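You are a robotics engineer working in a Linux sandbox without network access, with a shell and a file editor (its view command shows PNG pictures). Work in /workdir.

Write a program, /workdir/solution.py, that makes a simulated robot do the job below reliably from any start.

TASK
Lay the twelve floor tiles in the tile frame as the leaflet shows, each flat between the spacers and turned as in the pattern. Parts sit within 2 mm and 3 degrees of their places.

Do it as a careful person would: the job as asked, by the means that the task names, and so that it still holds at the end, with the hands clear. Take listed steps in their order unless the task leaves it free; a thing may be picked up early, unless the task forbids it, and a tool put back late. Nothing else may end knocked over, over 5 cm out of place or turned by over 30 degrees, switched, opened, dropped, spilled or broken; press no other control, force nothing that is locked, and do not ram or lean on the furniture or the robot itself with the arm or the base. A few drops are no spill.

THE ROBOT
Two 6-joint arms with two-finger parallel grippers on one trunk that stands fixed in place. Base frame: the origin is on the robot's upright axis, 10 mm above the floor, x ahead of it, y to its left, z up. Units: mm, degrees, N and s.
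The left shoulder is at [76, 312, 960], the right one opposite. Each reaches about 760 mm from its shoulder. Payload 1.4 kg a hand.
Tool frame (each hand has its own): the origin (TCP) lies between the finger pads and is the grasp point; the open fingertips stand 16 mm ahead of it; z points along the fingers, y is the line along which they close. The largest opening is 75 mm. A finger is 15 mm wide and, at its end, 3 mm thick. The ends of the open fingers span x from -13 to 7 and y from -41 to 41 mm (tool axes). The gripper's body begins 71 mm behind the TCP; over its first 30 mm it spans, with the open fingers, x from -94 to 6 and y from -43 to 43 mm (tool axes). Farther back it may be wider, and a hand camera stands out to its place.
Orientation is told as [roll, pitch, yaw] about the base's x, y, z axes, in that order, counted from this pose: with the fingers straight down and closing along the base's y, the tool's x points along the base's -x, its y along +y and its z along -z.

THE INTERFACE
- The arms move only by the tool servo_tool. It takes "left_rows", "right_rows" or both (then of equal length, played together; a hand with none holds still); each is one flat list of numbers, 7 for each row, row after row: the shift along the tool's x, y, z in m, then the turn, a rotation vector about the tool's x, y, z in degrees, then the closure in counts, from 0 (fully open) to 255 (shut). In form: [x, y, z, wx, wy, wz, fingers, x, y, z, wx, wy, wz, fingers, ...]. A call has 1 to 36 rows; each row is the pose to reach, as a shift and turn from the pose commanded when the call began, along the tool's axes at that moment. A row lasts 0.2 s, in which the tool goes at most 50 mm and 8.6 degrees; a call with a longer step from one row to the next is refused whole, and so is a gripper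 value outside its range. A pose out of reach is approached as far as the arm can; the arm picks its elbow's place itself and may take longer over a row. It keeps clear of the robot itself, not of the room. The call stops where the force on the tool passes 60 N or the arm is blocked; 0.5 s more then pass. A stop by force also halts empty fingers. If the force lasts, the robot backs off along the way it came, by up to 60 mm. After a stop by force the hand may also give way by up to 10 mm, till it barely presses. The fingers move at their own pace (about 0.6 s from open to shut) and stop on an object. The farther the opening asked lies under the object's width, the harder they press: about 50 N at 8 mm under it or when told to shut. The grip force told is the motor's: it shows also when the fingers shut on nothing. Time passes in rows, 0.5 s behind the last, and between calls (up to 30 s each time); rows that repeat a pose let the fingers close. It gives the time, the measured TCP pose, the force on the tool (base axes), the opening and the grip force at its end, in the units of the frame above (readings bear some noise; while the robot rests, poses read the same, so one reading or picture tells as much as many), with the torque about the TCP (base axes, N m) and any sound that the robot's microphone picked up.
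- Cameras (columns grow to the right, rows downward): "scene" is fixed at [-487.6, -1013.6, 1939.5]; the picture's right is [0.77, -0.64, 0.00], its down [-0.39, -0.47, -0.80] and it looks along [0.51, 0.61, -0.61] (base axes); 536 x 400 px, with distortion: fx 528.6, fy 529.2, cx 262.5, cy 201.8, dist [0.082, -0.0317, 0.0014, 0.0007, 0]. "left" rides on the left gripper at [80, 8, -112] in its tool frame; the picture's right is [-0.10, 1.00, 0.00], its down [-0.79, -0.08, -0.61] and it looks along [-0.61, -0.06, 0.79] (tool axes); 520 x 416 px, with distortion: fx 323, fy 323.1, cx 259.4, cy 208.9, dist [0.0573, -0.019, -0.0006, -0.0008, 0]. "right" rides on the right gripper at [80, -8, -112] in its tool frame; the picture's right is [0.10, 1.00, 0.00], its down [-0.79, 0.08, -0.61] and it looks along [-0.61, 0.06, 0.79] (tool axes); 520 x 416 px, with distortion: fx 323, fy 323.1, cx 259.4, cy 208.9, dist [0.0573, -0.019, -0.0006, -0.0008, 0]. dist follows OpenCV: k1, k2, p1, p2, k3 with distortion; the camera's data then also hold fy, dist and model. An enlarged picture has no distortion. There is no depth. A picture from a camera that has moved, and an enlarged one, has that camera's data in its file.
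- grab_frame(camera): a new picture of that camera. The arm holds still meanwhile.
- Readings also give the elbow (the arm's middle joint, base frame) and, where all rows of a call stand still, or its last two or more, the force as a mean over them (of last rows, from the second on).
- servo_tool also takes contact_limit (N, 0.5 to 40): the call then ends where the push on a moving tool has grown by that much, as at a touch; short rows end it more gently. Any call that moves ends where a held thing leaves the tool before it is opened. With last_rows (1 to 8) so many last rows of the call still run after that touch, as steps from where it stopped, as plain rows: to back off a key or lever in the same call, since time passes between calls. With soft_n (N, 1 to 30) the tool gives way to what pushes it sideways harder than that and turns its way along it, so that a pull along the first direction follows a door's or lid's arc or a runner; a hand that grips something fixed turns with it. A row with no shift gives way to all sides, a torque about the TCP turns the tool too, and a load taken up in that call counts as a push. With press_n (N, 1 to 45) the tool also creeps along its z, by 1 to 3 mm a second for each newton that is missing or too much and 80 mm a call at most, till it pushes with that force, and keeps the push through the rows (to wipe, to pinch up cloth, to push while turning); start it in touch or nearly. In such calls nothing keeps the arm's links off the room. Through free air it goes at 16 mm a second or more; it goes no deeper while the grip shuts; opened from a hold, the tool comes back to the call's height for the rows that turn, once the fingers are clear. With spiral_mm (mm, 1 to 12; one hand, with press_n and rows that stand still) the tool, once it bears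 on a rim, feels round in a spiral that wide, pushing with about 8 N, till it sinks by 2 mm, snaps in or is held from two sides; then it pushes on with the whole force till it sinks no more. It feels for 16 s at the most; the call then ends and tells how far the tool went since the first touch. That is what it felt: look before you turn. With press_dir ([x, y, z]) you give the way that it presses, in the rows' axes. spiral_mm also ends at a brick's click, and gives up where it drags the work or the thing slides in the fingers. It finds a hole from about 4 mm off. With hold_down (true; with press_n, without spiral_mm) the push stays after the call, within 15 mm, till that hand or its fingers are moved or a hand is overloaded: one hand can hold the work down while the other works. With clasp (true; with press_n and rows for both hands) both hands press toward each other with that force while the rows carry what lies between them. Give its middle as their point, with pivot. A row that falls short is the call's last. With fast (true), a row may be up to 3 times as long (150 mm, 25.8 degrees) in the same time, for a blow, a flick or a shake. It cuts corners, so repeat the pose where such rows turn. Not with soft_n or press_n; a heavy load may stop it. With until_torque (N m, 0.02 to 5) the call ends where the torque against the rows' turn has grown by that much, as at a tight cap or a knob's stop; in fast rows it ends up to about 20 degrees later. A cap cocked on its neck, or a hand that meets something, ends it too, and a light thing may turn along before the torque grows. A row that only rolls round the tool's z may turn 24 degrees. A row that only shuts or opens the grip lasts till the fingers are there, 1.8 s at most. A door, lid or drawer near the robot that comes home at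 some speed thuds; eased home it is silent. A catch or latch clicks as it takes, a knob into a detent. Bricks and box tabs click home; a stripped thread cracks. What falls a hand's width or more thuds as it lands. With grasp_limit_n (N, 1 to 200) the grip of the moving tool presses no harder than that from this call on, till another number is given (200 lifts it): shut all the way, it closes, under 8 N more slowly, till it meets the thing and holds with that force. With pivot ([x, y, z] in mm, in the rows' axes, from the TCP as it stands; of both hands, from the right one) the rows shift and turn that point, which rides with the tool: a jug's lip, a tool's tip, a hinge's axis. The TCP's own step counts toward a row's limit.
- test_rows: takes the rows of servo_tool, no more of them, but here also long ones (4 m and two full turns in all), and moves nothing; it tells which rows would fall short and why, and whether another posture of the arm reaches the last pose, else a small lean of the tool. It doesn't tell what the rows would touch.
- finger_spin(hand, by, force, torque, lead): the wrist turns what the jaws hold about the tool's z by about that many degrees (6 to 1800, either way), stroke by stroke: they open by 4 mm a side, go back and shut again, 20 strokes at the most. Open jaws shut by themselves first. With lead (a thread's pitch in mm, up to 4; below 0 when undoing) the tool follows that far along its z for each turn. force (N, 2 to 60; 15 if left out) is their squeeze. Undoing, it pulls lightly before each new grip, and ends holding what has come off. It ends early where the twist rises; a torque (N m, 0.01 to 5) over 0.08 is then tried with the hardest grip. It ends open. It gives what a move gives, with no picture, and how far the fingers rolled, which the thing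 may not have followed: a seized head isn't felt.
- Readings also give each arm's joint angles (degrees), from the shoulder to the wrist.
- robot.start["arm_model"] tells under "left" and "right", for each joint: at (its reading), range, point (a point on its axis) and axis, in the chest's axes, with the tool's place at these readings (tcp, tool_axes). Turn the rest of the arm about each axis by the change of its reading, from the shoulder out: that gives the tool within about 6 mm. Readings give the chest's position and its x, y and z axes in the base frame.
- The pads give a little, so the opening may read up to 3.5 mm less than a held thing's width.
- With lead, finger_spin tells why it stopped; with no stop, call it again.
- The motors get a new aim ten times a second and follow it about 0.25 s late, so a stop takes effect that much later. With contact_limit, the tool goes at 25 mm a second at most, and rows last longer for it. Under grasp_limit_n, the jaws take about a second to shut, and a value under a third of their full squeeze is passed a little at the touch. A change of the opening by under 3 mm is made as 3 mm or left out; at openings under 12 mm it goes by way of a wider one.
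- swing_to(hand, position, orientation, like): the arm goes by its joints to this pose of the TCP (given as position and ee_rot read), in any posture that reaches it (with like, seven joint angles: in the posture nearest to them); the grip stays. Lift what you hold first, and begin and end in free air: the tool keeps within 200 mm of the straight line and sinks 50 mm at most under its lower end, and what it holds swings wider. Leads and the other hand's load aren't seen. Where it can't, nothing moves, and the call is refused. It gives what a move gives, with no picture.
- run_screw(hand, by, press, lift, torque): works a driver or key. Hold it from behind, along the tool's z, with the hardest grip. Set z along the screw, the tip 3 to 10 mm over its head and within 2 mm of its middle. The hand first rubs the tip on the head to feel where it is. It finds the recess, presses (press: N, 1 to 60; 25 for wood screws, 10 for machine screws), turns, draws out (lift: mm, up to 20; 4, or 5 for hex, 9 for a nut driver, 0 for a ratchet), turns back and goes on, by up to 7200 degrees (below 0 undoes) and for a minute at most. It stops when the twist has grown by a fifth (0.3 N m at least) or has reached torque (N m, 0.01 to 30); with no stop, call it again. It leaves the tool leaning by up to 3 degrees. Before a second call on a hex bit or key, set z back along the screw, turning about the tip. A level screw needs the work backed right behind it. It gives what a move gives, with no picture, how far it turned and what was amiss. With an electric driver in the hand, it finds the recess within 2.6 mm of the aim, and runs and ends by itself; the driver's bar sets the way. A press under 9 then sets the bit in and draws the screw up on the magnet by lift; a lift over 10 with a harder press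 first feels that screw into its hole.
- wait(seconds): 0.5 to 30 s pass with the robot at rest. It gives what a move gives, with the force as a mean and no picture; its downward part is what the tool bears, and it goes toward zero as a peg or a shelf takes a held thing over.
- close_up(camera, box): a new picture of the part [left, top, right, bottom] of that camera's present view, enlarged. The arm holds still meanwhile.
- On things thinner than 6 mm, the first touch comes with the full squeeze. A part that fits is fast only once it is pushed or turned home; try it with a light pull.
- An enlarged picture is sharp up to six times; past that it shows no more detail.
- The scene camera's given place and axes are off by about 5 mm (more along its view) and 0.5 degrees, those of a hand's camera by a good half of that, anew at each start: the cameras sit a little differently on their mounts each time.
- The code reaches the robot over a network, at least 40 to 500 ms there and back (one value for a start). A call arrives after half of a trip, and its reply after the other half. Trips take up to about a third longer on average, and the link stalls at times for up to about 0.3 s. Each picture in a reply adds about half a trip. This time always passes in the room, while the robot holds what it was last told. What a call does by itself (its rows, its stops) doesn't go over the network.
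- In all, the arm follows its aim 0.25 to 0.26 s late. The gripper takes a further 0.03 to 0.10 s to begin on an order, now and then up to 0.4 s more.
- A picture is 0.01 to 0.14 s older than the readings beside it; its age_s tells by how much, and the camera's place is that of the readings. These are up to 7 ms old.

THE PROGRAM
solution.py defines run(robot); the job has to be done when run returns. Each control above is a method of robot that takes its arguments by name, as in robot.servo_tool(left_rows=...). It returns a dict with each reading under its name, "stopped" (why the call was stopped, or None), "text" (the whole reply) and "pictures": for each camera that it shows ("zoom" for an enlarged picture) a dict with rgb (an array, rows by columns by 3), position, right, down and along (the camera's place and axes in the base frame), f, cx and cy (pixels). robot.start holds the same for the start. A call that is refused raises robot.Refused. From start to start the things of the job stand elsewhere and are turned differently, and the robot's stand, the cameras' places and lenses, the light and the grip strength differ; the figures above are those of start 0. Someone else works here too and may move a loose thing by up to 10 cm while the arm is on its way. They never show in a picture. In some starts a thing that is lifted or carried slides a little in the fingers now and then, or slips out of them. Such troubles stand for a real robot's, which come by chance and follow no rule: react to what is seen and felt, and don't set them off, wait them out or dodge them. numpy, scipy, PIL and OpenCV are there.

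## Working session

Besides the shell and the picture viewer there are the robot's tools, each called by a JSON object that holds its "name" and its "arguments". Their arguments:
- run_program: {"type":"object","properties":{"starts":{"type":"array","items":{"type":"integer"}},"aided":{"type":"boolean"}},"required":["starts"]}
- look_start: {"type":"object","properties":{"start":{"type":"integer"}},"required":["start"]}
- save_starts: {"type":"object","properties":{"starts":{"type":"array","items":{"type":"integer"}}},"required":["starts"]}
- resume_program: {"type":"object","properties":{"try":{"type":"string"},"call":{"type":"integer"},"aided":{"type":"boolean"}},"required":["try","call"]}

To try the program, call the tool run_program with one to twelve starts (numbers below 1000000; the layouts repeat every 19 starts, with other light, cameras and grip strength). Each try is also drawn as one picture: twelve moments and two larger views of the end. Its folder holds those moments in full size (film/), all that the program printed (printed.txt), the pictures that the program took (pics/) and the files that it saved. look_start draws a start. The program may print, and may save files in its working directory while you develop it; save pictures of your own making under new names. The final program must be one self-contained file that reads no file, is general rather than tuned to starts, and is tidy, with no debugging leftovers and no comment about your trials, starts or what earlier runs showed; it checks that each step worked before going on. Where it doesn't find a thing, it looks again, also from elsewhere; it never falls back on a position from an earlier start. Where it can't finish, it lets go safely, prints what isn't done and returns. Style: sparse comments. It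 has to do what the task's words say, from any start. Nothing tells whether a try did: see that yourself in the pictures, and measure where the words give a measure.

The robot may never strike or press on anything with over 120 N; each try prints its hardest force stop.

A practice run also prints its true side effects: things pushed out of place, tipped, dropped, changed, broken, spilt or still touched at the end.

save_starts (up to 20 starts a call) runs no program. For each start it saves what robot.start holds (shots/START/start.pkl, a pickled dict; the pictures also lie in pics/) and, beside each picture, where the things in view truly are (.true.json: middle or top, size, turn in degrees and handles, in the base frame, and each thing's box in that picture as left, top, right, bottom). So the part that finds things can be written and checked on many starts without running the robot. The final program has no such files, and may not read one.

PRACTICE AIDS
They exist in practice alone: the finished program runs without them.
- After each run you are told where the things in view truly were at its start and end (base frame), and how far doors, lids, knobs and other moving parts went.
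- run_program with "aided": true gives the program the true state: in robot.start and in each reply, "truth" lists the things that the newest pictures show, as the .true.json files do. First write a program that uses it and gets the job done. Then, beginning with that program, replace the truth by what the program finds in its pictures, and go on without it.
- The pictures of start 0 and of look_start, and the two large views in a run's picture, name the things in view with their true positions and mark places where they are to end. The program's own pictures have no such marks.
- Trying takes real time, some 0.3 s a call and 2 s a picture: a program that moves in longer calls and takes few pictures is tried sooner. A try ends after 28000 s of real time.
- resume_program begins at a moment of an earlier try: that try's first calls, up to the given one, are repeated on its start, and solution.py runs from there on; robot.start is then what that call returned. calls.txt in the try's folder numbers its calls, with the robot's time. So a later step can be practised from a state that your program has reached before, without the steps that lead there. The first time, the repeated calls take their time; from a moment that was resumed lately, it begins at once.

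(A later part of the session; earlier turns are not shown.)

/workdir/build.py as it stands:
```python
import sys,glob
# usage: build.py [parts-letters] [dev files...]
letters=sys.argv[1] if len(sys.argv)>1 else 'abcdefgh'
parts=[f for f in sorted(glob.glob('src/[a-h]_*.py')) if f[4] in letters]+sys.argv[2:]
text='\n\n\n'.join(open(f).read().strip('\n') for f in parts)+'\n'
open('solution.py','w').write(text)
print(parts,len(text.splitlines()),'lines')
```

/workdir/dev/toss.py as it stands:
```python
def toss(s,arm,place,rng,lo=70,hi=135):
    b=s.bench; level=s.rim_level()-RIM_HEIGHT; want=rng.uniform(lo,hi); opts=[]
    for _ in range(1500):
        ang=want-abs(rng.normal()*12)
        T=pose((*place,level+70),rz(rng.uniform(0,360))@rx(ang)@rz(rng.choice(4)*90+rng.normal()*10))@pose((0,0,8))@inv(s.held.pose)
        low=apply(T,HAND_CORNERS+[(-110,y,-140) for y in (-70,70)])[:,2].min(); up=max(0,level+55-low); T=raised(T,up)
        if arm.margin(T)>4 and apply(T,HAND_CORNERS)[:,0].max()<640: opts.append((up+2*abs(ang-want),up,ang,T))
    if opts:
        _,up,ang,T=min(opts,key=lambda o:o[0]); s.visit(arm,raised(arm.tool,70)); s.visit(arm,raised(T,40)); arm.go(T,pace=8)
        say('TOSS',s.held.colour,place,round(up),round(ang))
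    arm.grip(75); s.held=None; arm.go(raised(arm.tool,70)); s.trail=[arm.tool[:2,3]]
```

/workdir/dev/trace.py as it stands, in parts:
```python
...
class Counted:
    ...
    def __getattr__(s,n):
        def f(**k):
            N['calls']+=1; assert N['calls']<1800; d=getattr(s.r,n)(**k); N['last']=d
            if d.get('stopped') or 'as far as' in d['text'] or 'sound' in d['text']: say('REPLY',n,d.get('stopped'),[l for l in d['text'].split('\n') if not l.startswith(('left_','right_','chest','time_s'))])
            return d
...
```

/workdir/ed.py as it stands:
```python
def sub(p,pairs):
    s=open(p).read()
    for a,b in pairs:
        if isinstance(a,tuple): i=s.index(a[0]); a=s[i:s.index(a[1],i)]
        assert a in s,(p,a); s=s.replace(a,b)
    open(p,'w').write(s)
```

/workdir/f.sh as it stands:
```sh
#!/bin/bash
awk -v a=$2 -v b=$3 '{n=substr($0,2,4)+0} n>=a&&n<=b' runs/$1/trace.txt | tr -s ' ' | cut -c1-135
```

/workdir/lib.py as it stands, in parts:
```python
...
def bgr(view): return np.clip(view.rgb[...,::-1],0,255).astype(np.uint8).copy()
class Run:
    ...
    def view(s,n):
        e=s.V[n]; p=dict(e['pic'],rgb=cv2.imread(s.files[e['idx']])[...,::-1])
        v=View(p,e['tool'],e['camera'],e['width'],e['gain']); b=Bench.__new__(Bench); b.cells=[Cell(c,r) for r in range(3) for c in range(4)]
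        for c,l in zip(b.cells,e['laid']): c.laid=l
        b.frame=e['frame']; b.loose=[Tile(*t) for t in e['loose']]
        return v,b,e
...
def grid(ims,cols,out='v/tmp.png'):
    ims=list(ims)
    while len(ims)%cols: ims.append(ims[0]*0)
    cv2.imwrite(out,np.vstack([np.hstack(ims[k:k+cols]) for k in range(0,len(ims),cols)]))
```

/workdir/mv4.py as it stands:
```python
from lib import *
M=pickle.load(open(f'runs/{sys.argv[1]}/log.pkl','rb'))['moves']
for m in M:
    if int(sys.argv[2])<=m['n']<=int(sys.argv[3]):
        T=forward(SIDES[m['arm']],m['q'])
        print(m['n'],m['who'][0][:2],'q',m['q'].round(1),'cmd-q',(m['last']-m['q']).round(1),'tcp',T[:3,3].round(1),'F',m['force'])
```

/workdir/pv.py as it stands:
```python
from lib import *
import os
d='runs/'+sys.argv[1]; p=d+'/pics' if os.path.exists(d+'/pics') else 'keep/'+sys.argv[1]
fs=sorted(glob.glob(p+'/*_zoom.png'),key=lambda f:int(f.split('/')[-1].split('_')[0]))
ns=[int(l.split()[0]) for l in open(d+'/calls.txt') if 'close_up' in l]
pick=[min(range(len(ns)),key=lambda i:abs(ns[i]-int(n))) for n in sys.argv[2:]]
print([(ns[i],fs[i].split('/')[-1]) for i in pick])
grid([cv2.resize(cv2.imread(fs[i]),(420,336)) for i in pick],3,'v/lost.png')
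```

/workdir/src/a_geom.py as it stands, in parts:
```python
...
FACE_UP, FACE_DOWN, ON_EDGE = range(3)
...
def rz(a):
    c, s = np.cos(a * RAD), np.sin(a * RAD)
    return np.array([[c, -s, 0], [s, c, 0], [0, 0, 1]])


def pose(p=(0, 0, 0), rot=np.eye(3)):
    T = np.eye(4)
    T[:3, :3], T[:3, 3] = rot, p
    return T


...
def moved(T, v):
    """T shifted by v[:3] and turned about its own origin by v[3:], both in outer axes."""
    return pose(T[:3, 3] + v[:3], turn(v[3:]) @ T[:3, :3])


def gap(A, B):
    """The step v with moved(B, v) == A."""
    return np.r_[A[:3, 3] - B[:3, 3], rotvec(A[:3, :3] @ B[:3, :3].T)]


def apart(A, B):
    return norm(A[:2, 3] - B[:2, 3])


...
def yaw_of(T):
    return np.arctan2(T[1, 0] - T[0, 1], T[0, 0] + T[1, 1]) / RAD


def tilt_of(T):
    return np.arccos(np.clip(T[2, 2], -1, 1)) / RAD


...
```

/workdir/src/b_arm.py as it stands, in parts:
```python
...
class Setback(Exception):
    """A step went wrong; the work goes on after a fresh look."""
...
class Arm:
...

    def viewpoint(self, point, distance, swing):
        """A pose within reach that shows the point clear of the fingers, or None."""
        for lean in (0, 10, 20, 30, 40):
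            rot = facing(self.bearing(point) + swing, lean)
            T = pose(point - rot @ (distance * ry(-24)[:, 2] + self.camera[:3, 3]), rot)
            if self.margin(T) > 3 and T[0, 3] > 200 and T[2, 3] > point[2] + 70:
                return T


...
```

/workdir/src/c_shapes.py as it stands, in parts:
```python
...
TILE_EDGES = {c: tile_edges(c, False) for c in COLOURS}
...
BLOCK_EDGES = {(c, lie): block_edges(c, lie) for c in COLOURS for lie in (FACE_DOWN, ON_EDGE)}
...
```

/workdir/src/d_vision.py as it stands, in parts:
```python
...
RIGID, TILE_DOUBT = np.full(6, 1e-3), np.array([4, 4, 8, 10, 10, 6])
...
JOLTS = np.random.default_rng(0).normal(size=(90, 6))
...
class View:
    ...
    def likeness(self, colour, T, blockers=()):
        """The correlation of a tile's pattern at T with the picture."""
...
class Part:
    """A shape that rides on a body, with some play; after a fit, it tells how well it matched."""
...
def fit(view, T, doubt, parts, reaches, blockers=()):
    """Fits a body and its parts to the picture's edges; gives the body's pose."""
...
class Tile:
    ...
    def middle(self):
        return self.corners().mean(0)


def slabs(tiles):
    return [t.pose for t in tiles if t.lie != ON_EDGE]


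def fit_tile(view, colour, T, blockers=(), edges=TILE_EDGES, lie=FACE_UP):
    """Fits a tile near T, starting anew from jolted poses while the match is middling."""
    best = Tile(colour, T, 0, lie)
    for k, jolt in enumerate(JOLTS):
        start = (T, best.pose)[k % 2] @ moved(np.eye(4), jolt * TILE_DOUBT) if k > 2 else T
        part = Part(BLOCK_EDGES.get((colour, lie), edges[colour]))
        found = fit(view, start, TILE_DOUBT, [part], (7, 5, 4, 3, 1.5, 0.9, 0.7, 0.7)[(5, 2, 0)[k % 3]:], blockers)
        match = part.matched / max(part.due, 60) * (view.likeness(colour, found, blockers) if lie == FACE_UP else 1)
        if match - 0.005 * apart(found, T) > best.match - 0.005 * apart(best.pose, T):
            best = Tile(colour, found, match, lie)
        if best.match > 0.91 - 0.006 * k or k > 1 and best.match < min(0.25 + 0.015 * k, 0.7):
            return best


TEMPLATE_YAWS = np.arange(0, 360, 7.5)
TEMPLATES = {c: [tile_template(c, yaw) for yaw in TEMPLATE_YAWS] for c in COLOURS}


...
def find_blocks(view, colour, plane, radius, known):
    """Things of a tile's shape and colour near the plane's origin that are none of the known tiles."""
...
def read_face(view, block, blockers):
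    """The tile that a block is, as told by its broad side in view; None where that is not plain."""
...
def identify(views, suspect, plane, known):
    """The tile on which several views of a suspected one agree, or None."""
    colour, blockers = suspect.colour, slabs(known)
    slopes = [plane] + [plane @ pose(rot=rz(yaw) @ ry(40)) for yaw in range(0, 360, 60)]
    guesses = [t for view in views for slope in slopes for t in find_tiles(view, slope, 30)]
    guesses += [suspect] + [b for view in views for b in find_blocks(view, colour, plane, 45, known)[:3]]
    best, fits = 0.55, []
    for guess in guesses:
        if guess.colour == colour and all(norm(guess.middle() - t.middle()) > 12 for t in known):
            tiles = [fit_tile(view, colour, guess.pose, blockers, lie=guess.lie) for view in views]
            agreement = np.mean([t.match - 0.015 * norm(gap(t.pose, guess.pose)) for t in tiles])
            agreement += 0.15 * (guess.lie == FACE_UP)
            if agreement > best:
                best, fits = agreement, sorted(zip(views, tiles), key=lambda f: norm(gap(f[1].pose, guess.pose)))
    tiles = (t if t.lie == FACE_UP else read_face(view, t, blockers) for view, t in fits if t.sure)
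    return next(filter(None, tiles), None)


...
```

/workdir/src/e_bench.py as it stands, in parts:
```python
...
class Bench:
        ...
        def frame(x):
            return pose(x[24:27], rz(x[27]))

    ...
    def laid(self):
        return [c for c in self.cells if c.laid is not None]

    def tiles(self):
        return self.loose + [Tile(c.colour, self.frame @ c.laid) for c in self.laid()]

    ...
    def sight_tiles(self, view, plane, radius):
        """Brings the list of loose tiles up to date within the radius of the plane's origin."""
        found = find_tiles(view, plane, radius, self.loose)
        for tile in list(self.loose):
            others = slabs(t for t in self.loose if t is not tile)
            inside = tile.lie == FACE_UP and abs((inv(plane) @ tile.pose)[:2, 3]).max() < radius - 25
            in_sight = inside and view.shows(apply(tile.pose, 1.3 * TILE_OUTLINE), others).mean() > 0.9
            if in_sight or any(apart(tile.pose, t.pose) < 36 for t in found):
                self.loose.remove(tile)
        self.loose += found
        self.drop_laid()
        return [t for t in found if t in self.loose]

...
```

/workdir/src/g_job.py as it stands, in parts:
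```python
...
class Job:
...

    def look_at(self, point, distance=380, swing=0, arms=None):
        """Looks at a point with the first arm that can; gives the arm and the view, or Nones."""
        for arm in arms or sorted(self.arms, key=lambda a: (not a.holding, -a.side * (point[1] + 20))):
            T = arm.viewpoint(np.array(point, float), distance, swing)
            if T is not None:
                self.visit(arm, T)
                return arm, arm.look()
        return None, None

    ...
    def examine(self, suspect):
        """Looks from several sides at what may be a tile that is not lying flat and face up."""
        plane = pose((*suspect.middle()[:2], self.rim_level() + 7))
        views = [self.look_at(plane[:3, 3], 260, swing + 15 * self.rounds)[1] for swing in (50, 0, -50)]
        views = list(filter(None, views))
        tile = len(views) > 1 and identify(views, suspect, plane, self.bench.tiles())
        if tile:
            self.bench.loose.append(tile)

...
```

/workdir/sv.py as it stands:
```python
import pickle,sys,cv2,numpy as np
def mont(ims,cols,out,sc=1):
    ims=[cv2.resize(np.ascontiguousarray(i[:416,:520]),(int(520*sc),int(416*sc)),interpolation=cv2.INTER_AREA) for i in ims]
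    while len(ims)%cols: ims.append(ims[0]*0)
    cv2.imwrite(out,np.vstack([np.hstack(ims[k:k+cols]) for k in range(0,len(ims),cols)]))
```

```bash
cd /workdir; ./f.sh 030_start54 70 140; python3 mv4.py 030_start54 112 140; python3 pv.py 030_start54 101 104 113 122 127 128
```

```text
[ 72] -> catch_frame (<[465.70 68.21 759.33] y117.3 t1.2>, <[465.70 68.21 759.33] y117.3 t1.2>)
[ 72] learn right False [-9.54 -1.24 1.11 0.17 -1.22 -5.92]
[ 76] -> catch_frame (<[476.09 65.41 763.25] y114.7 t0.3>, <[476.09 65.41 763.25] y114.7 t0.3>)
[ 80] -> catch_frame (<[478.41 66.05 764.84] y115.0 t0.2>, <[478.41 66.05 764.84] y115.0 t0.2>)
[ 80] learn right False [-2.94 -1.24 -2.09 0.22 -0.07 -0.08]
[ 83] -> catch_frame (<[477.40 66.00 762.55] y114.8 t0.1>, <[477.40 66.00 762.55] y114.8 t0.1>)
[ 90] -> catch_frame (<[476.71 65.38 763.01] y114.9 t0.1>, <[476.71 65.38 763.01] y114.9 t0.1>)
[ 93] -> catch_frame (<[472.97 69.98 762.71] y115.0 t0.2>, <[472.97 69.98 762.71] y115.0 t0.2>)
[ 93] learn left False [ 3.41 -4.13 0.11 0.14 -0.06 -0.05]
[ 97] -> catch_frame (<[473.05 67.76 762.75] y115.3 t1.3>, <[473.05 67.76 762.75] y115.3 t1.3>)
[ 97] learn left False [ 5.21 1.77 -0.08 -0.59 1.21 -0.04]
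[ 100] -> catch_frame (None, <[471.48 70.26 761.09] y114.8 t0.2>)
[ 103] -> sight_tiles 3 found, 3 loose
[ 106] -> sight_tiles 2 found, 4 loose
[ 109] -> sight_tiles 2 found, 4 loose
[ 112] -> sight_tiles 4 found, 4 loose
[ 118] -> sight_tiles 4 found, 8 loose
[ 121] -> sight_tiles 4 found, 9 loose
[ 124] -> sight_tiles 0 found, 9 loose
[ 127] -> sight_tiles 3 found, 11 loose
[ 134] -> sight_tiles 6 found, 12 loose
[ 134] END missing [] []
[ 137] state [ 1.60 1.00 0.06 1.27 -1.26 2.07 -1.17 0.97 -5.66 0.42 -0.14 -0.00 0.70 -0.31 0.49 -0.95 -1.09 -3.06 1.04 0.18 -0.17 0.15 
113 go q [ 33.10   4.20 102.50  70.60   1.70 -36.80] cmd-q [ 0.40 -1.20  0.90  0.70 -0.70 -0.50] tcp [267.00 472.20 969.80] F [1.7, -0.5, -0.6]
116 go q [17.50 25.70 74.30 80.60  1.70  2.20] cmd-q [ 0.50  1.30 -1.00  0.60  0.30 -0.50] tcp [ 382.90 -194.70  974.50] F [-3.1, -2.3, -1.4]
119 go q [-11.80  23.20  78.40  79.20   1.00   2.40] cmd-q [-0.50  1.50 -1.50  0.90 -0.40  0.50] tcp [ 381.80 -366.00  972.50] F [-1.4, -0.2, -1.7]
122 go q [-9.10 36.90 59.50 74.40  1.00  2.50] cmd-q [ 0.60  1.20 -0.90 -0.80  0.80  0.50] tcp [ 478.70 -365.70  959.60] F [2.5, 0.0, 0.2]
125 go q [13.20 39.30 55.70 76.00  1.40  2.60] cmd-q [ 0.40  1.10 -0.90  0.60 -0.30  0.40] tcp [ 478.90 -199.30  958.60] F [1.8, -0.3, -0.4]
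129 go q [-35.60   6.20 100.30  74.50   1.10  38.00] cmd-q [-0.40  1.00 -1.30  0.80  0.70  0.50] tcp [ 258.80 -471.50  970.20] F [-1.7, 0.8, -2.6]
132 go q [-32.80  34.70  60.60  82.50   1.50  -0.90] cmd-q [-0.50  1.20 -0.90  0.40 -0.50  0.60] tcp [386.20  95.40 972.50] F [-3.4, 1.7, -2.4]
136 go q [ 32.70   4.30 102.70  70.70   1.70 -36.60] cmd-q [ 0.70  0.70 -1.10 -0.60 -0.70 -0.70] tcp [266.80 470.00 968.10] F [-1.1, -0.9, -1.7]
[(103, '570_zoom.png'), (103, '570_zoom.png'), (112, '577_zoom.png'), (116, '580_zoom.png'), (129, '583_zoom.png'), (129, '583_zoom.png')]
```

View /workdir/v/lost.png

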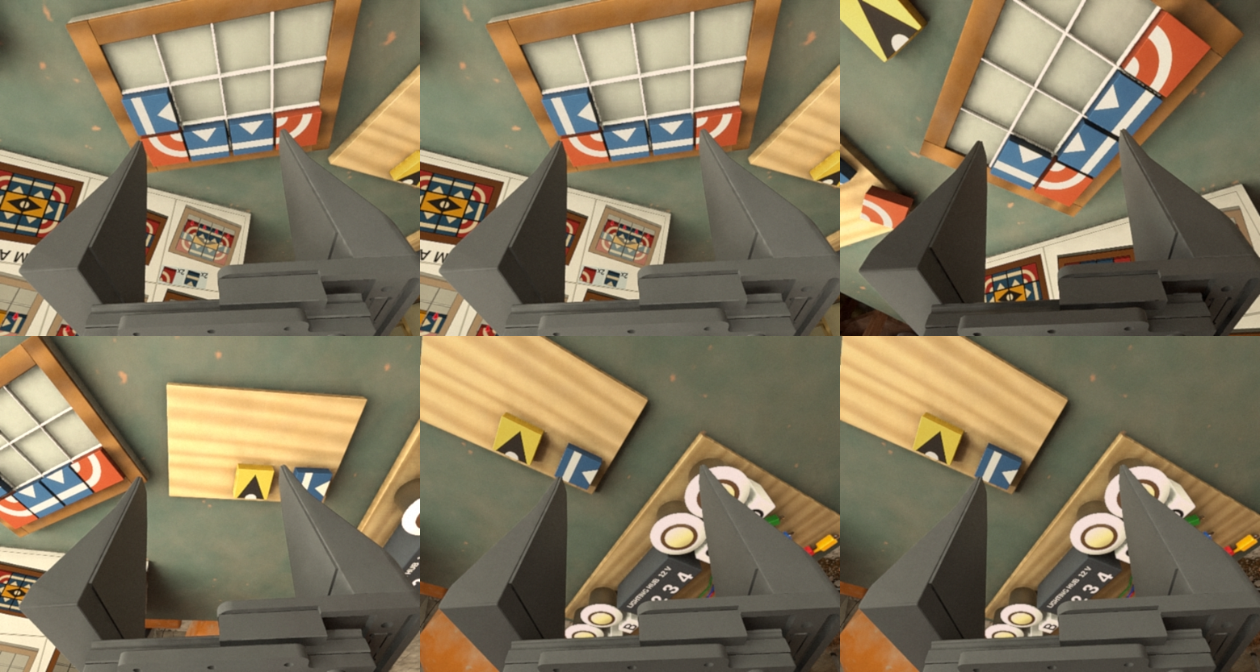

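```bash
cd /workdir; sed -n 400,440p runs/026_start54/calls.txt | tr '\n' ';' | cut -c1-1200; echo; wc -l runs/026_start54/calls.txt; cat runs/026_start54/printed.txt; ls runs/026_start54 runs/027_start40 keep | head -40; cat pt.py
```

```text
400 750.0 s close_up;401 750.2 s close_up;402 751.9 s servo_tool;403 754.5 s servo_tool;404 759.5 s servo_tool;405 764.1 s servo_tool;406 765.0 s swing_to;407 765.1 s close_up;408 765.2 s close_up;409 767.5 s servo_tool;410 770.5 s servo_tool;411 772.2 s servo_tool;412 774.4 s servo_tool;413 777.0 s servo_tool;414 778.6 s servo_tool;415 783.6 s servo_tool;416 785.9 s servo_tool;417 786.8 s swing_to;418 791.8 s servo_tool;419 794.4 s servo_tool;420 795.2 s swing_to;421 795.3 s close_up;422 800.4 s servo_tool;423 803.2 s servo_tool;424 804.0 s swing_to;425 809.1 s servo_tool;426 811.4 s servo_tool;427 812.2 s swing_to;428 812.3 s close_up;429 817.5 s servo_tool;430 819.7 s servo_tool;431 820.5 s swing_to;432 825.6 s servo_tool;433 827.6 s servo_tool;434 828.4 s swing_to;435 828.5 s close_up;436 830.6 s servo_tool;437 833.1 s servo_tool;438 835.5 s servo_tool;439 835.6 s close_up;440 835.8 s close_up;

1439 runs/026_start54/calls.txt
Setback: the fingers do not get round the tile.
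Setback: left arm: stopped in row 16 (left hand): the held thing left the tool; the commanded pose is now the measured one.
Setback: right arm: stopped in row 17 (right hand): the held thing left the tool; the commanded pose is now the measured one.
Not laid, or not seen to be seated: yellow tile in row 2, column 3
keep:
017_start0
017_start11
017_start13
017_start3
017_start4
017_start6
023_start19
023_start22
023_start23
023_start25
023_start30
023_start31
023_start32
023_start35
023_start36
023_start6
027_start40
027_start43
027_start45
027_start48
027_start53
027_start55

runs/026_start54:
calls.txt
film
film.png
pics
printed.txt
solution.py

runs/027_start40:
calls.txt
film
film.png
log.pkl
printed.txt
solution.py
trace.txt
import sys,glob,cv2,json,numpy as np
# pt.py run:time ...  -> montage of the first wide zoom picture after each time
ims=[]
for a in sys.argv[1:]:
    d,t=a.split(':'); d='runs/'+d
    fs=sorted(glob.glob(d+'/pics/*_zoom.png')+glob.glob('keep/'+d[5:]+'/*_zoom.png'),key=lambda f:int(f.split('/')[-1].split('_')[0]))
    cs=[l.split() for l in open(d+'/calls.txt') if 'close_up' in l]
    for c,f in zip(cs[len(cs)-len(fs):],fs):
        j=json.load(open(f[:-3]+'json'))
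        if float(c[1])>=float(t) and j['f']<360: break
    im=cv2.imread(f); cv2.putText(im,f"{d[9:]} #{c[0]} {c[1]}s",(5,400),0,.6,(0,255,0),2); ims.append(im); print(a,c[0],j['position'],j['along'])
while len(ims)%2: ims.append(ims[0]*0)
cv2.imwrite('v/tmp.png',np.vstack([np.hstack(ims[k:k+2]) for k in range(0,len(ims),2)]))
```

```bash
cd /workdir; awk '{printf "%s", (NR%50==1?"\n"$1" ":"") ($4=="servo_tool"?"s":$4=="swing_to"?"W":"c")}' runs/026_start54/calls.txt | sed -n 8,18p; python3 pt.py 026_start54:900 026_start54:960 026_start54:1000 026_start54:1040
```

```text
301 ccsccsccsssssWccssWssWcssssccssssWccssccssssssccsc
351 csssssWccssWssWcsssssssssssssssssssWssWcssssssccsc
401 cssssWccssssssssWssWcssWssWcssWssWcsssccsssWsssssW
451 csWcsWcsWcsWcsWcsWssWcsWcsWcsWcssWssWcsWcsWcsWcsWs
501 sWcssWsWcsWsWcsWssWcsWcsWcsWcsWcsWcssWsWcsWcsWcsWc
551 ssWssWcsWcsWcsWcssWsWcsWssWcssWsWcsWssWcsWcsWcsWcs
601 WcsWcsWssWcsWcsWcsWcssWssWcsWcsWcsWcsWssWcssWsWcsW
651 ssWcssWssWcssWcssssssccsccsssssWccssssssssWcssWssW
701 cssWssWcsWcssssssssccsssWccssccssccsccsssssWccssWc
751 sssccssssWccssccssssssccsccsssssWccssWsWcssssccssc
801 cssssWccssccssssssccssccssccssssssWccssWcsWcsWcsss
026_start54:900 472 [310.2, -233.5, 1083.7] [0.5405, 0.2749, -0.7952]
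026_start54:960 497 [192.3, 352.9, 1078.4] [0.6195, 0.151, -0.7704]
026_start54:1000 514 [309.1, -455.4, 1055.9] [0.6759, -0.2786, -0.6823]
026_start54:1040 532 [477.0, 328.4, 984.2] [0.481, 0.7188, -0.5018]
```

View /workdir/v/tmp.png

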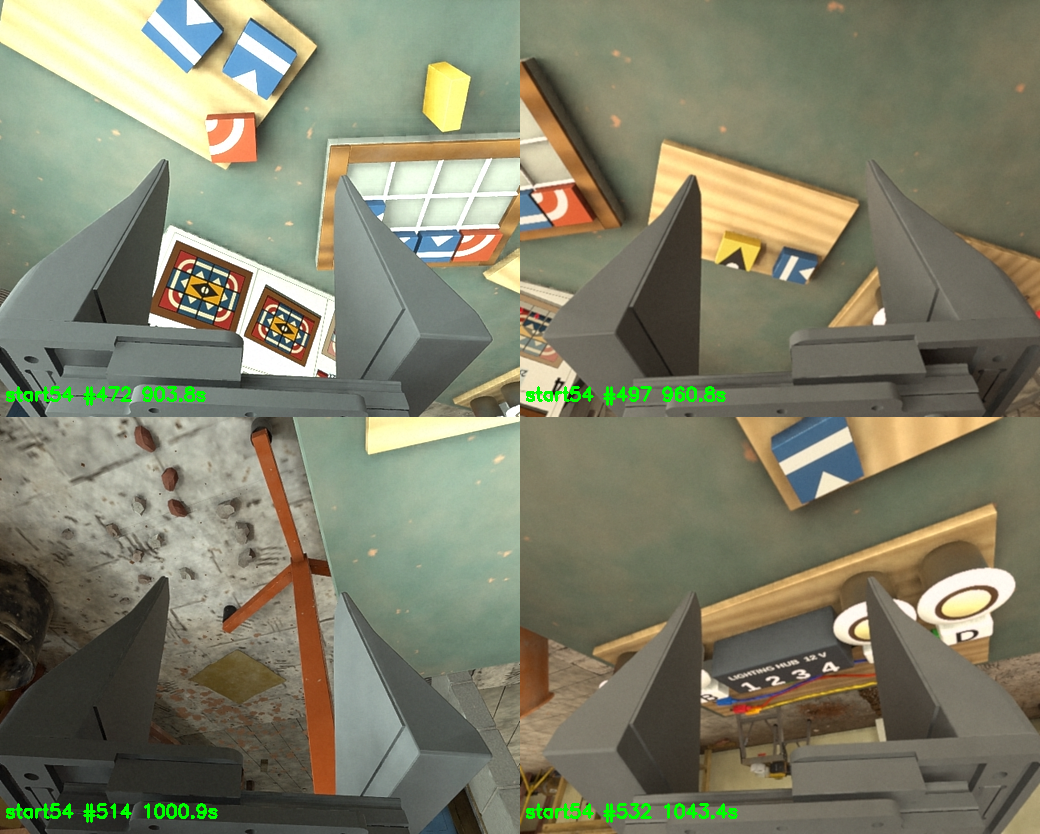

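{"name": "resume_program", "arguments": {"try": "026_start54", "call": 451}}

```text
start 54: the program ran to its end; ended at 1134 s after 140 calls; force stops 0; side effects: none; picture: runs/031_start54/film.png
truly, at the start (base frame, mm): tile frame middle [472.0, 68.0, 751.0], turned -66.0 degrees; red corner tile middle [463.0, -189.0, 761.0], turned -65.0 degrees; blue border tile middle [425.0, 390.0, 761.0], turned -11.0 degrees; blue border tile middle [443.0, -290.0, 761.0], turned 169.0 degrees; red corner tile middle [444.0, 479.0, 761.0], turned 56.0 degrees; blue border tile middle [427.0, 300.0, 761.0], turned -95.0 degrees; yellow centre tile middle [434.0, -375.0, 761.0], turned -146.0 degrees; yellow centre tile middle [517.0, 373.0, 761.0], turned -6.0 degrees; blue border tile middle [381.0, -192.0, 761.0], turned 79.0 degrees; red corner tile middle [342.0, -375.0, 761.0], turned -164.0 degrees; blue border tile middle [525.0, 455.0, 761.0], turned 175.0 degrees; blue border tile middle [382.0, -262.0, 761.0], turned -114.0 degrees; red corner tile middle [509.0, 292.0, 761.0], turned -6.0 degrees; second tile board middle [403.0, -281.0, 747.0], turned -103.0 degrees; first tile board middle [476.0, 377.0, 747.0], turned -96.0 degrees
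truly, at the end (base frame, mm): tile frame middle [472.0, 68.0, 751.0], turned -66.0 degrees; red corner tile middle [463.0, -189.0, 761.0], turned -65.0 degrees; blue border tile middle [509.0, 114.0, 764.0], turned -66.0 degrees; blue border tile middle [504.0, -5.0, 764.0], turned -156.0 degrees; red corner tile middle [488.0, 163.0, 764.0], turned -66.0 degrees; blue border tile middle [532.0, 65.0, 764.0], turned -66.0 degrees; yellow centre tile middle [333.0, -26.0, 749.0], turned 17.0 degrees; yellow centre tile middle [517.0, 373.0, 761.0], turned -6.0 degrees; blue border tile middle [381.0, -192.0, 761.0], turned 79.0 degrees; red corner tile middle [342.0, -375.0, 761.0], turned -164.0 degrees; blue border tile middle [525.0, 455.0, 761.0], turned 175.0 degrees; blue border tile middle [382.0, -262.0, 761.0], turned -114.0 degrees; red corner tile middle [554.0, 17.0, 764.0], turned -156.0 degrees; first tile board middle [476.0, 377.0, 747.0], turned -96.0 degrees; second tile board middle [403.0, -281.0, 747.0], turned -103.0 degrees
END missing [] []
```

{"name": "resume_program", "arguments": {"try": "027_start40", "call": 418}}

```text
start 40: the program ran to its end; ended at 1494 s after 288 calls; force stops 0; side effects: none; picture: runs/032_start40/film.png
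truly, at the start (base frame, mm): tile frame middle [505.0, 116.0, 753.0], turned -88.0 degrees; red corner tile middle [481.0, -178.0, 763.0], turned -9.0 degrees; blue border tile middle [459.0, 436.0, 763.0], turned -98.0 degrees; blue border tile middle [471.0, -260.0, 763.0], turned 175.0 degrees; red corner tile middle [471.0, 518.0, 763.0], turned -9.0 degrees; blue border tile middle [462.0, 338.0, 763.0], turned -6.0 degrees; yellow centre tile middle [482.0, -334.0, 763.0], turned 157.0 degrees; yellow centre tile middle [540.0, 424.0, 763.0], turned -8.0 degrees; blue border tile middle [399.0, -169.0, 763.0], turned 85.0 degrees; red corner tile middle [381.0, -332.0, 763.0], turned -98.0 degrees; blue border tile middle [552.0, 506.0, 763.0], turned 173.0 degrees; blue border tile middle [390.0, -251.0, 763.0], turned -9.0 degrees; red corner tile middle [528.0, 343.0, 763.0], turned -8.0 degrees; second tile board middle [431.0, -255.0, 749.0], turned -97.0 degrees; first tile board middle [500.0, 430.0, 749.0], turned -98.0 degrees
truly, at the end (base frame, mm): tile frame middle [505.0, 116.0, 753.0], turned -88.0 degrees; red corner tile middle [290.0, -78.0, 751.0], turned 119.0 degrees; blue border tile middle [558.0, 90.0, 766.0], turned -88.0 degrees; blue border tile middle [471.0, -260.0, 763.0], turned 175.0 degrees; red corner tile middle [556.0, 197.0, 766.0], turned -88.0 degrees; blue border tile middle [557.0, 144.0, 766.0], turned -88.0 degrees; yellow centre tile middle [443.0, 59.0, 772.0], turned 127.0 degrees; yellow centre tile middle [374.0, 138.0, 751.0], turned 83.0 degrees; blue border tile middle [341.0, -3.0, 751.0], turned 59.0 degrees; red corner tile middle [560.0, 37.0, 766.0], turned -178.0 degrees; blue border tile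 middle [552.0, 506.0, 763.0], turned 173.0 degrees; blue border tile middle [390.0, -251.0, 763.0], turned -9.0 degrees; red corner tile middle [528.0, 343.0, 763.0], turned -8.0 degrees; first tile board middle [500.0, 430.0, 749.0], turned -98.0 degrees; second tile board middle [431.0, -255.0, 749.0], turned -97.0 degrees
END missing [] []
```

```bash
cd /workdir; ./f.sh 032_start40 80 300 | grep -v -e catch_frame -e learn
```

```text
[ 95] -> sight_tiles 4 found, 4 loose
[ 98] -> sight_tiles 2 found, 4 loose
[ 101] -> sight_tiles 2 found, 4 loose
[ 104] -> sight_tiles 5 found, 6 loose
[ 110] -> sight_tiles 2 found, 8 loose
[ 113] -> sight_tiles 2 found, 8 loose
[ 116] -> sight_tiles 1 found, 8 loose
[ 119] -> sight_tiles 1 found, 9 loose
[ 126] -> sight_tiles 5 found, 10 loose
[ 129] -> sight_tiles 5 found, 10 loose
[ 132] -> sight_tiles 2 found, 10 loose
[ 135] -> sight_tiles 2 found, 10 loose
[ 141] -> sight_tiles 2 found, 10 loose
[ 147] -> sight_tiles 1 found, 10 loose
[ 152] -> sight_tiles 0 found, 10 loose
[ 158] -> sight_tiles 4 found, 10 loose
[ 158] examine blue2<[509.28 233.94 786.62] y108.9 t19.0> 0.81
[ 167] -> identify blue2<[496.35 234.96 809.60] y106.7 t0.1> 0.88
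[ 171] -> sight_tiles 1 found, 11 loose
[ 174] -> sight_tiles 1 found, 11 loose
[ 177] -> sight_tiles 3 found, 11 loose
[ 183] -> sight_tiles 2 found, 11 loose
[ 183] examine red2<[547.90 -44.35 784.62] y89.1 t1.0> 0.89
[ 192] -> identify red2<[550.72 -52.87 788.77] y-89.9 t0.9> 0.86
[ 192] roll blue2<[496.35 234.96 809.60] y106.7 t0.1> 0.88
[ 199] -> plan_roll ((L, 0, -30), <[349.51 21.94 765.32] y-120.0 t70.0>)
[ 199] pick blue2<[496.35 234.96 809.60] y106.7 t0.1> 0.88 (L, 0, -30) 8.00
[ 203] -> hover blue2<[497.20 232.80 810.05] y106.8 t0.2> 0.99
[ 205] -> settle calls=0 0.67
[ 208] -> settle calls=2 0.83
[ 212] -> settle calls=2 0.53
[ 216] -> pick True w=48.3 f=57.4 calls=17
[ 216] set_down L <[349.51 21.94 765.32] y-120.0 t70.0>
[ 223] -> settle calls=0 0.43
[ 232] -> sight_tiles 5 found, 12 loose
[ 232] roll red2<[550.72 -52.87 788.77] y-89.9 t0.9> 0.86
[ 242] -> plan_roll ((R, 0, -30), <[ 289.51 -101.94 765.32] y120.0 t70.0>)
[ 242] pick red2<[550.72 -52.87 788.77] y-89.9 t0.9> 0.86 (R, 0, -30) 8.00
[ 246] -> hover red2<[539.18 -57.61 784.71] y-89.1 t9.3> 0.99
[ 250] -> settle calls=2 0.60
[ 251] -> settle calls=0 0.66
[ 259] -> settle calls=6 1.03
[ 262] -> settle calls=1 0.54
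[ 266] -> pick True w=48.2 f=56.4 calls=24
[ 266] set_down R <[ 289.51 -101.94 765.32] y120.0 t70.0>
[ 273] -> settle calls=0 0.14
[ 282] -> sight_tiles 5 found, 12 loose
[ 282] END missing [] []
[ 285] state [ 1.14 0.20 0.01 1.72 -1.58 -0.59 -0.91 -0.06 2.71 0.02 -0.15 0.00 0.06 0.67 0.68 1.81 -0.78 1.74 -5.30 -3.84 -2.35 0.08 0
```

{"name": "resume_program", "arguments": {"try": "027_start43", "call": 372}}

```text
start 43: the program ran to its end; ended at 1953 s after 461 calls; force stops 0; side effects: none; picture: runs/033_start43/film.png
truly, at the start (base frame, mm): tile frame middle [487.0, 77.0, 742.0], turned -62.0 degrees; red corner tile middle [480.0, -168.0, 752.0], turned 0.0 degrees; blue border tile middle [413.0, 428.0, 752.0], turned 48.0 degrees; blue border tile middle [482.0, -250.0, 752.0], turned -176.0 degrees; red corner tile middle [430.0, 516.0, 752.0], turned -5.0 degrees; blue border tile middle [412.0, 329.0, 752.0], turned -22.0 degrees; yellow centre tile middle [484.0, -332.0, 752.0], turned 0.0 degrees; yellow centre tile middle [506.0, 429.0, 752.0], turned -4.0 degrees; blue border tile middle [382.0, -174.0, 752.0], turned -4.0 degrees; red corner tile middle [402.0, -334.0, 752.0], turned -89.0 degrees; blue border tile middle [494.0, 529.0, 752.0], turned -3.0 degrees; blue border tile middle [400.0, -252.0, 752.0], turned 0.0 degrees; red corner tile middle [501.0, 347.0, 752.0], turned -4.0 degrees; first tile board middle [465.0, 431.0, 738.0], turned -94.0 degrees; second tile board middle [441.0, -251.0, 738.0], turned -88.0 degrees
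truly, at the end (base frame, mm): tile frame middle [487.0, 77.0, 742.0], turned -62.0 degrees; red corner tile middle [480.0, -168.0, 752.0], turned 0.0 degrees; blue border tile middle [546.0, 77.0, 755.0], turned -62.0 degrees; blue border tile middle [482.0, -250.0, 752.0], turned -176.0 degrees; red corner tile middle [571.0, 30.0, 755.0], turned -152.0 degrees; blue border tile middle [472.0, 255.0, 740.0], turned -82.0 degrees; yellow centre tile middle [484.0, -332.0, 752.0], turned 0.0 degrees; yellow centre tile middle [298.0, 85.0, 740.0], turned 17.0 degrees; blue border tile middle [346.0, -4.0, 756.0], turned -30.0 degrees; red corner tile middle [402.0, -334.0, 752.0], turned -89.0 degrees; blue border tile middle [522.0, 125.0, 755.0], turned -62.0 degrees; blue border tile middle [521.0, 23.0, 775.0], turned 118.0 degrees; red corner tile middle [497.0, 172.0, 755.0], turned -62.0 degrees; first tile board middle [465.0, 431.0, 738.0], turned -94.0 degrees; second tile board middle [441.0, -251.0, 738.0], turned -88.0 degrees
END missing ['blue'] []
```

```bash
cd /workdir; ./f.sh 033_start43 80 900 | grep -v -e catch_frame -e learn -e sight_tiles -e settle
```

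```text
[ 151] examine blue1<[366.55 266.55 746.67] y44.3 t15.1> 0.76
[ 160] -> identify blue1<[367.19 265.75 745.24] y45.7 t4.0> 0.94
[ 192] examine blue2<[523.86 20.68 791.00] y1.5 t8.2> 0.72
[ 201] -> identify blue2<[519.77 24.17 798.02] y-177.3 t8.3> 0.82
[ 201] roll blue1<[367.19 265.75 745.24] y45.7 t4.0> 0.94
[ 205] -> plan_roll ((L, 3, 42), <[341.98 2.90 757.22] y150.0 t85.0>)
[ 205] pick blue1<[367.19 265.75 745.24] y45.7 t4.0> 0.94 (L, 3, 42) 8.00
[ 209] -> hover blue1<[369.02 270.52 743.89] y45.2 t0.5> 0.97
[ 217] -> pick True w=48.1 f=52.1 calls=12
[ 217] set_down L <[341.98 2.90 757.22] y150.0 t85.0>
[ 233] examine blue2<[350.63 -10.10 753.39] y61.7 t21.0> 0.96
[ 242] -> identify None
[ 246] examine blue2<[342.81 -3.13 771.58] y58.8 t25.0> 0.91
[ 255] -> identify None
[ 293] examine blue2<[520.09 23.05 796.55] y2.5 t7.9> 0.74
[ 302] -> identify blue2<[519.85 23.84 797.74] y-177.3 t8.4> 0.79
[ 455] END missing ['blue'] []
[ 458] state [ 0.23 0.10 0.05 0.71 0.98 -0.09 4.32 -0.21 -0.13 -0.02 -0.05 0.00 0.47 0.45 0.36 0.88 -1.51 2.32 -1.95 -0.14 -2.95 0.20 -
```

```bash
cd /workdir; cat > u5.py <<'E'
from lib import *
R=Run(sys.argv[1]); ims=[]
for n in map(int,sys.argv[2:]):
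    v=R.view(n)[0]; im=bgr(v); cv2.putText(im,str(n),(5,400),0,.7,(0,255,0),2); ims.append(cv2.resize(im,(420,336)))
grid(ims,3)
E
python3 u5.py 033_start43 233 236 239 242 246 198
```

```text
(no output)
```

View /workdir/v/tmp.png

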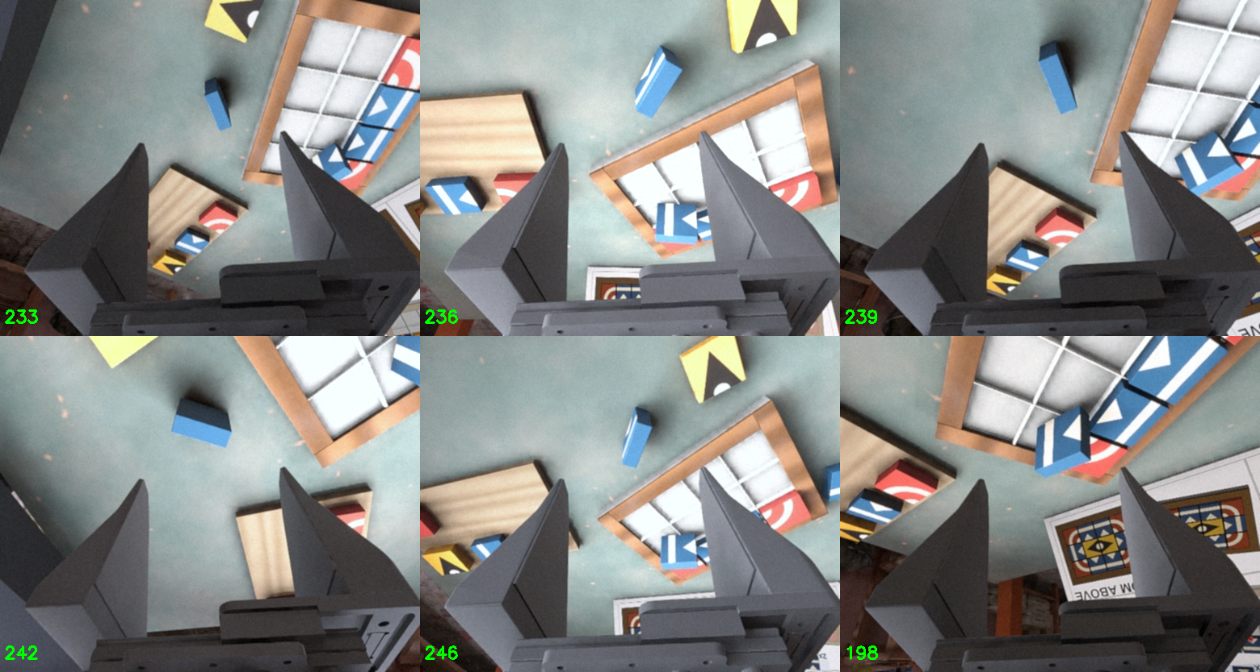

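```bash
cd /workdir; cat > u6.py <<'E'
from lib import *
def sh(t): return f"{t.colour}{t.lie} {t.middle().round()} y{yaw_of(t.pose):.0f} t{tilt_of(t.pose):.0f} {t.match:.2f}"
R=Run(sys.argv[1]); colour=sys.argv[2]; p=list(map(float,sys.argv[3:5])); ns=list(map(int,sys.argv[5:]))
views=[R.view(n)[0] for n in ns]; b=R.view(ns[0])[1]; plane=pose((*p,b.frame[2,3]+7)); known=b.tiles()
for n,v in zip(ns,views):
    for g in find_blocks(v,colour,plane,45,known)[:3]:
        ts=[fit_tile(w,colour,g.pose,slabs(known),lie=g.lie) for w in views]
        print(n,sh(g),'|',' | '.join(sh(t) for t in ts),'ag %.2f'%np.mean([t.match-0.015*norm(gap(t.pose,g.pose)) for t in ts]),[bool(read_face(w,t,slabs(known))) for w,t in zip(views,ts)])
E
python3 u6.py 033_start43 blue 345 -5 236 239 242;  python3 u6.py 033_start43 blue 345 -5 249 252 255
```

```text
236 blue2 [348.00  -1.00 751.00] y-122 t14 0.91 | blue2 [347.00  -1.00 754.00] y-122 t16 0.93 | blue2 [349.00  -8.00 745.00] y-119 t15 0.97 | blue2 [340.00 -10.00 749.00] y-121 t22 0.89 ag 0.65 [False, False, False]
236 blue2 [348.00  -1.00 752.00] y58 t14 0.91 | blue2 [347.00  -2.00 754.00] y58 t16 0.93 | blue2 [349.00  -8.00 745.00] y61 t15 0.97 | blue2 [345.00   0.00 756.00] y60 t1 0.78 ag 0.71 [False, False, True]
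236 blue2 [348.00  -1.00 752.00] y58 t14 0.91 | blue2 [347.00  -2.00 754.00] y58 t16 0.93 | blue2 [349.00  -8.00 745.00] y61 t15 0.97 | blue2 [345.00   0.00 756.00] y60 t1 0.78 ag 0.71 [False, False, True]
239 blue2 [349.00  -8.00 744.00] y-119 t15 0.97 | blue2 [348.00  -1.00 753.00] y-122 t16 0.93 | blue2 [349.00  -8.00 744.00] y-119 t15 0.97 | blue2 [340.00 -10.00 749.00] y-121 t22 0.89 ag 0.71 [False, False, False]
239 blue2 [349.00  -8.00 745.00] y61 t16 0.94 | blue2 [354.00  -3.00 747.00] y58 t25 0.79 | blue2 [349.00  -8.00 745.00] y61 t15 0.97 | blue2 [344.00 -10.00 753.00] y63 t25 0.94 ag 0.72 [False, False, False]
242 blue2 [338.00 -15.00 735.00] y60 t20 0.93 | blue2 [333.00 -17.00 732.00] y64 t24 0.17 | blue2 [349.00  -8.00 744.00] y61 t15 0.97 | blue2 [338.00 -14.00 737.00] y60 t20 0.93 ag 0.50 [True, False, False]
242 blue2 [344.00 -13.00 747.00] y62 t25 0.91 | blue2 [348.00  -0.00 755.00] y59 t23 0.88 | blue2 [348.00  -9.00 745.00] y60 t17 0.97 | blue2 [343.00 -14.00 744.00] y63 t27 0.95 ag 0.64 [False, False, False]
242 blue2 [340.00 -11.00 748.00] y59 t22 0.91 | blue2 [348.00  -1.00 751.00] y58 t14 0.90 | blue2 [353.00 -10.00 744.00] y60 t26 0.90 | blue2 [340.00 -11.00 746.00] y59 t22 0.91 ag 0.54 [False, False, False]
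249 blue2 [349.00  -3.00 751.00] y57 t16 0.94 | blue2 [349.00  -3.00 751.00] y57 t16 0.94 | blue2 [351.00 -11.00 741.00] y62 t18 0.97 | blue2 [345.00  -0.00 753.00] y59 t0 0.73 ag 0.70 [False, False, True]
249 blue2 [350.00  -3.00 749.00] y-123 t15 0.90 | blue2 [349.00  -3.00 751.00] y-123 t16 0.94 | blue2 [351.00 -11.00 741.00] y-118 t18 0.97 | blue2 [345.00  -0.00 754.00] y-121 t0 0.73 ag 0.69 [False, False, True]
249 blue2 [350.00  -3.00 749.00] y-123 t15 0.90 | blue2 [349.00  -3.00 751.00] y-123 t16 0.94 | blue2 [351.00 -11.00 741.00] y-118 t18 0.97 | blue2 [345.00  -1.00 753.00] y-120 t0 0.73 ag 0.69 [False, False, True]
252 blue2 [351.00 -11.00 741.00] y-118 t18 0.97 | blue2 [350.00  -3.00 748.00] y-123 t15 0.91 | blue2 [351.00 -11.00 740.00] y-118 t18 0.97 | blue2 [343.00 -19.00 736.00] y-119 t23 0.92 ag 0.73 [False, False, False]
252 blue2 [349.00 -11.00 746.00] y61 t20 0.93 | blue2 [349.00  -3.00 751.00] y57 t16 0.94 | blue2 [350.00 -12.00 741.00] y60 t20 0.97 | blue2 [345.00  -0.00 753.00] y59 t0 0.73 ag 0.63 [False, False, True]
252 blue2 [349.00 -11.00 748.00] y-119 t20 0.89 | blue2 [350.00  -3.00 749.00] y-123 t15 0.90 | blue2 [350.00 -12.00 741.00] y-120 t20 0.97 | blue2 [345.00 -19.00 739.00] y-117 t26 0.83 ag 0.69 [False, False, False]
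255 blue2 [344.00 -17.00 742.00] y64 t30 0.95 | blue2 [349.00  -1.00 752.00] y60 t21 0.88 | blue2 [350.00 -12.00 741.00] y60 t20 0.97 | blue2 [344.00 -18.00 741.00] y64 t30 0.96 ag 0.65 [False, False, False]
255 blue2 [344.00 -16.00 745.00] y63 t29 0.92 | blue2 [350.00  -2.00 751.00] y60 t22 0.88 | blue2 [351.00 -13.00 744.00] y62 t25 0.88 | blue2 [344.00 -17.00 741.00] y64 t30 0.96 ag 0.62 [False, False, False]
255 blue2 [338.00 -17.00 737.00] y60 t24 0.92 | blue2 [352.00  -4.00 749.00] y58 t21 0.78 | blue2 [349.00 -11.00 744.00] y60 t20 0.96 | blue2 [338.00 -17.00 737.00] y60 t24 0.92 ag 0.58 [False, False, False]
```

```bash
cd /workdir; python3 - <<'E'
from ed import sub
sub('src/d_vision.py',[
(("def fit_tile(","TEMPLATE_YAWS ="),'''def fit_tile(view, colour, T, blockers=(), edges=TILE_EDGES, lie=FACE_UP):
    """Fits a tile near T, starting anew from jolted poses while the match is middling."""
    def merit(tile):
        return tile.match - 0.005 * apart(tile.pose, T) - 0.015 * (lie != FACE_UP) * norm(gap(tile.pose, T)[3:5])

    best = Tile(colour, T, 0, lie)
    for k, jolt in enumerate(JOLTS):
        start = (T, best.pose)[k % 2] @ moved(np.eye(4), jolt * TILE_DOUBT) if k > 2 else T
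        part = Part(BLOCK_EDGES.get((colour, lie), edges[colour]))
        found = fit(view, start, TILE_DOUBT, [part], (7, 5, 4, 3, 1.5, 0.9, 0.7, 0.7)[(5, 2, 0)[k % 3]:], blockers)
        match = part.matched / max(part.due, 60) * (view.likeness(colour, found, blockers) if lie == FACE_UP else 1)
        best = max(best, Tile(colour, found, match, lie), key=merit)
        if best.match > 0.91 - 0.006 * k or k > 1 and best.match < min(0.25 + 0.015 * k, 0.7):
            return best


'''),
('''    guesses += [suspect] + [b for view in views for b in find_blocks(view, colour, plane, 45, known)[:3]]
''','''    for block in [suspect] + [b for view in views for b in find_blocks(view, colour, plane, 45, known)[:3]]:
        guesses += [block, Tile(colour, pose(block.pose[:3, 3], rz(yaw_of(block.pose))), lie=block.lie)]
'''),
])
sub('src/b_arm.py',[('''    def viewpoint(self, point, distance, swing):
        """A pose within reach that shows the point clear of the fingers, or None."""
        for lean in (0, 10, 20, 30, 40):''','''    def viewpoint(self, point, distance, swing, slant):
        """A pose within reach that shows the point clear of the fingers, or None."""
        for lean in sorted((0, 10, 20, 30, 40), key=lambda a: abs(a - slant)):''')])
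sub('src/g_job.py',[("swing=0, arms=None):","swing=0, arms=None, slant=0):"),("distance, swing)\n            if T is","distance, swing, slant)\n            if T is"),
("260, swing + 15 * self.rounds)[1] for","260, swing + 15 * self.rounds, slant=20)[1] for")])
sub('src/e_bench.py',[('''            if in_sight or any(apart(tile.pose, t.pose) < 36 for t in found):''','''            if in_sight or any(norm(tile.middle() - t.middle()) < (36 if tile.lie == FACE_UP else 20) for t in found):''')])
E
cat >> u6.py <<'E'
su=find_blocks(views[0],colour,plane,45,known)[0]; t0=time.time(); t=identify(views,su,plane,known); print('=>',t and sh(t),round(time.time()-t0),'s')
E
python3 u6.py 033_start43 blue 345 -5 236 239 242 | tail -1;  python3 u6.py 033_start43 blue 345 -5 249 252 255 | tail -1; python3 u3.py 40 43 45 > /tmp/a.txt & python3 u3.py 48 53 55; wait; cat /tmp/a.txt
```

```text
=> blue2 [345.00   1.00 756.00] y-121 t1 0.81 14 s
=> None 22 s
48 349 red 2 [427.00 -11.00 769.00] 0.91 -> (2, array([425.00, -10.00, 772.00]), 106, 1, '0.97') 14 s
48 362 red 2 [449.00 280.00 771.00] 0.99 -> (2, array([449.00, 281.00, 771.00]), 108, 0, '0.84') 13 s
48 missing [] 58 s
53 400 red 1 [531.00 154.00 779.00] 0.82 -> (1, array([530.00, 154.00, 781.00]), 45, 1, '0.90') 16 s
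53 403 blue 2 [392.00 228.00 785.00] 0.70 -> (2, array([392.00, 231.00, 786.00]), 97, 0, '0.84') 17 s
53 missing [] 61 s
55 354 blue 2 [467.00  86.00 784.00] 0.82 -> (2, array([463.00,  85.00, 783.00]), 25, 13, '0.87') 17 s
55 354 yellow 1 [602.00 -58.00 753.00] 0.95 -> (1, array([601.00, -58.00, 751.00]), 6, 1, '0.75') 13 s
55 missing [] 54 s
40 425 red 2 [546.00 -52.00 764.00] 0.86 -> (2, array([548.00, -54.00, 769.00]), -91, 0, '0.99') 10 s
40 458 blue 2 [497.00 230.00 785.00] 0.88 -> (2, array([495.00, 230.00, 788.00]), 105, 0, '0.83') 13 s
40 missing [] 53 s
43 379 blue 2 [520.00  21.00 771.00] 0.77 -> (2, array([517.00,  21.00, 772.00]), -179, 10, '0.64') 24 s
43 396 blue 1 [354.00 259.00 773.00] 0.65 -> (1, array([370.00, 267.00, 737.00]), 44, 1, '0.91') 16 s
43 missing [] 74 s
45 460 blue 2 [ 437.00 -133.00  763.00] 0.84 -> (2, array([ 437.00, -133.00,  762.00]), -77, 0, '0.75') 21 s
45 477 yellow 2 [573.00  46.00 792.00] 0.75 -> (2, array([572.00,  46.00, 792.00]), 87, 0, '0.80') 16 s
45 484 blue 2 [415.00  57.00 788.00] 0.80 -> (2, array([418.00,  68.00, 782.00]), 79, 0, '0.71') 13 s
45 missing [] 81 s
```

```bash
cd /workdir; cat > dev/tossrun.py <<'E'
_lay=Job.lay; F={}
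def lay(s,arm,cell):
    b=s.bench
    if 'rng' not in F: F['rng']=np.random.default_rng(int(abs(b.frame[0,3])*1000)); F['at']=set(F['rng'].choice(np.arange(0,12),3,replace=False))
    rng=F['rng']; k=len(b.laid())
    if k in F['at']:
        F['at'].remove(k)
        a,c=s.origin[:2],(b.frame@cell.pose)[:2,3]; p=a+(c-a)*rng.uniform(0.15,0.9); p[0]=min(p[0],570)
        toss(s,arm,p,rng); print('TOSS',N['calls'])
        raise Setback('tossed')
    _lay(s,arm,cell)
Job.lay=lay
E
sed -i "s/N\['calls'\]<1800/N['calls']<2000/" dev/trace.py; python3 build.py abcdefg dev/trace.py dev/toss.py dev/tossrun.py
```

```text
['src/a_geom.py', 'src/b_arm.py', 'src/c_shapes.py', 'src/d_vision.py', 'src/e_bench.py', 'src/f_plan.py', 'src/g_job.py', 'dev/trace.py', 'dev/toss.py', 'dev/tossrun.py'] 1684 lines
```

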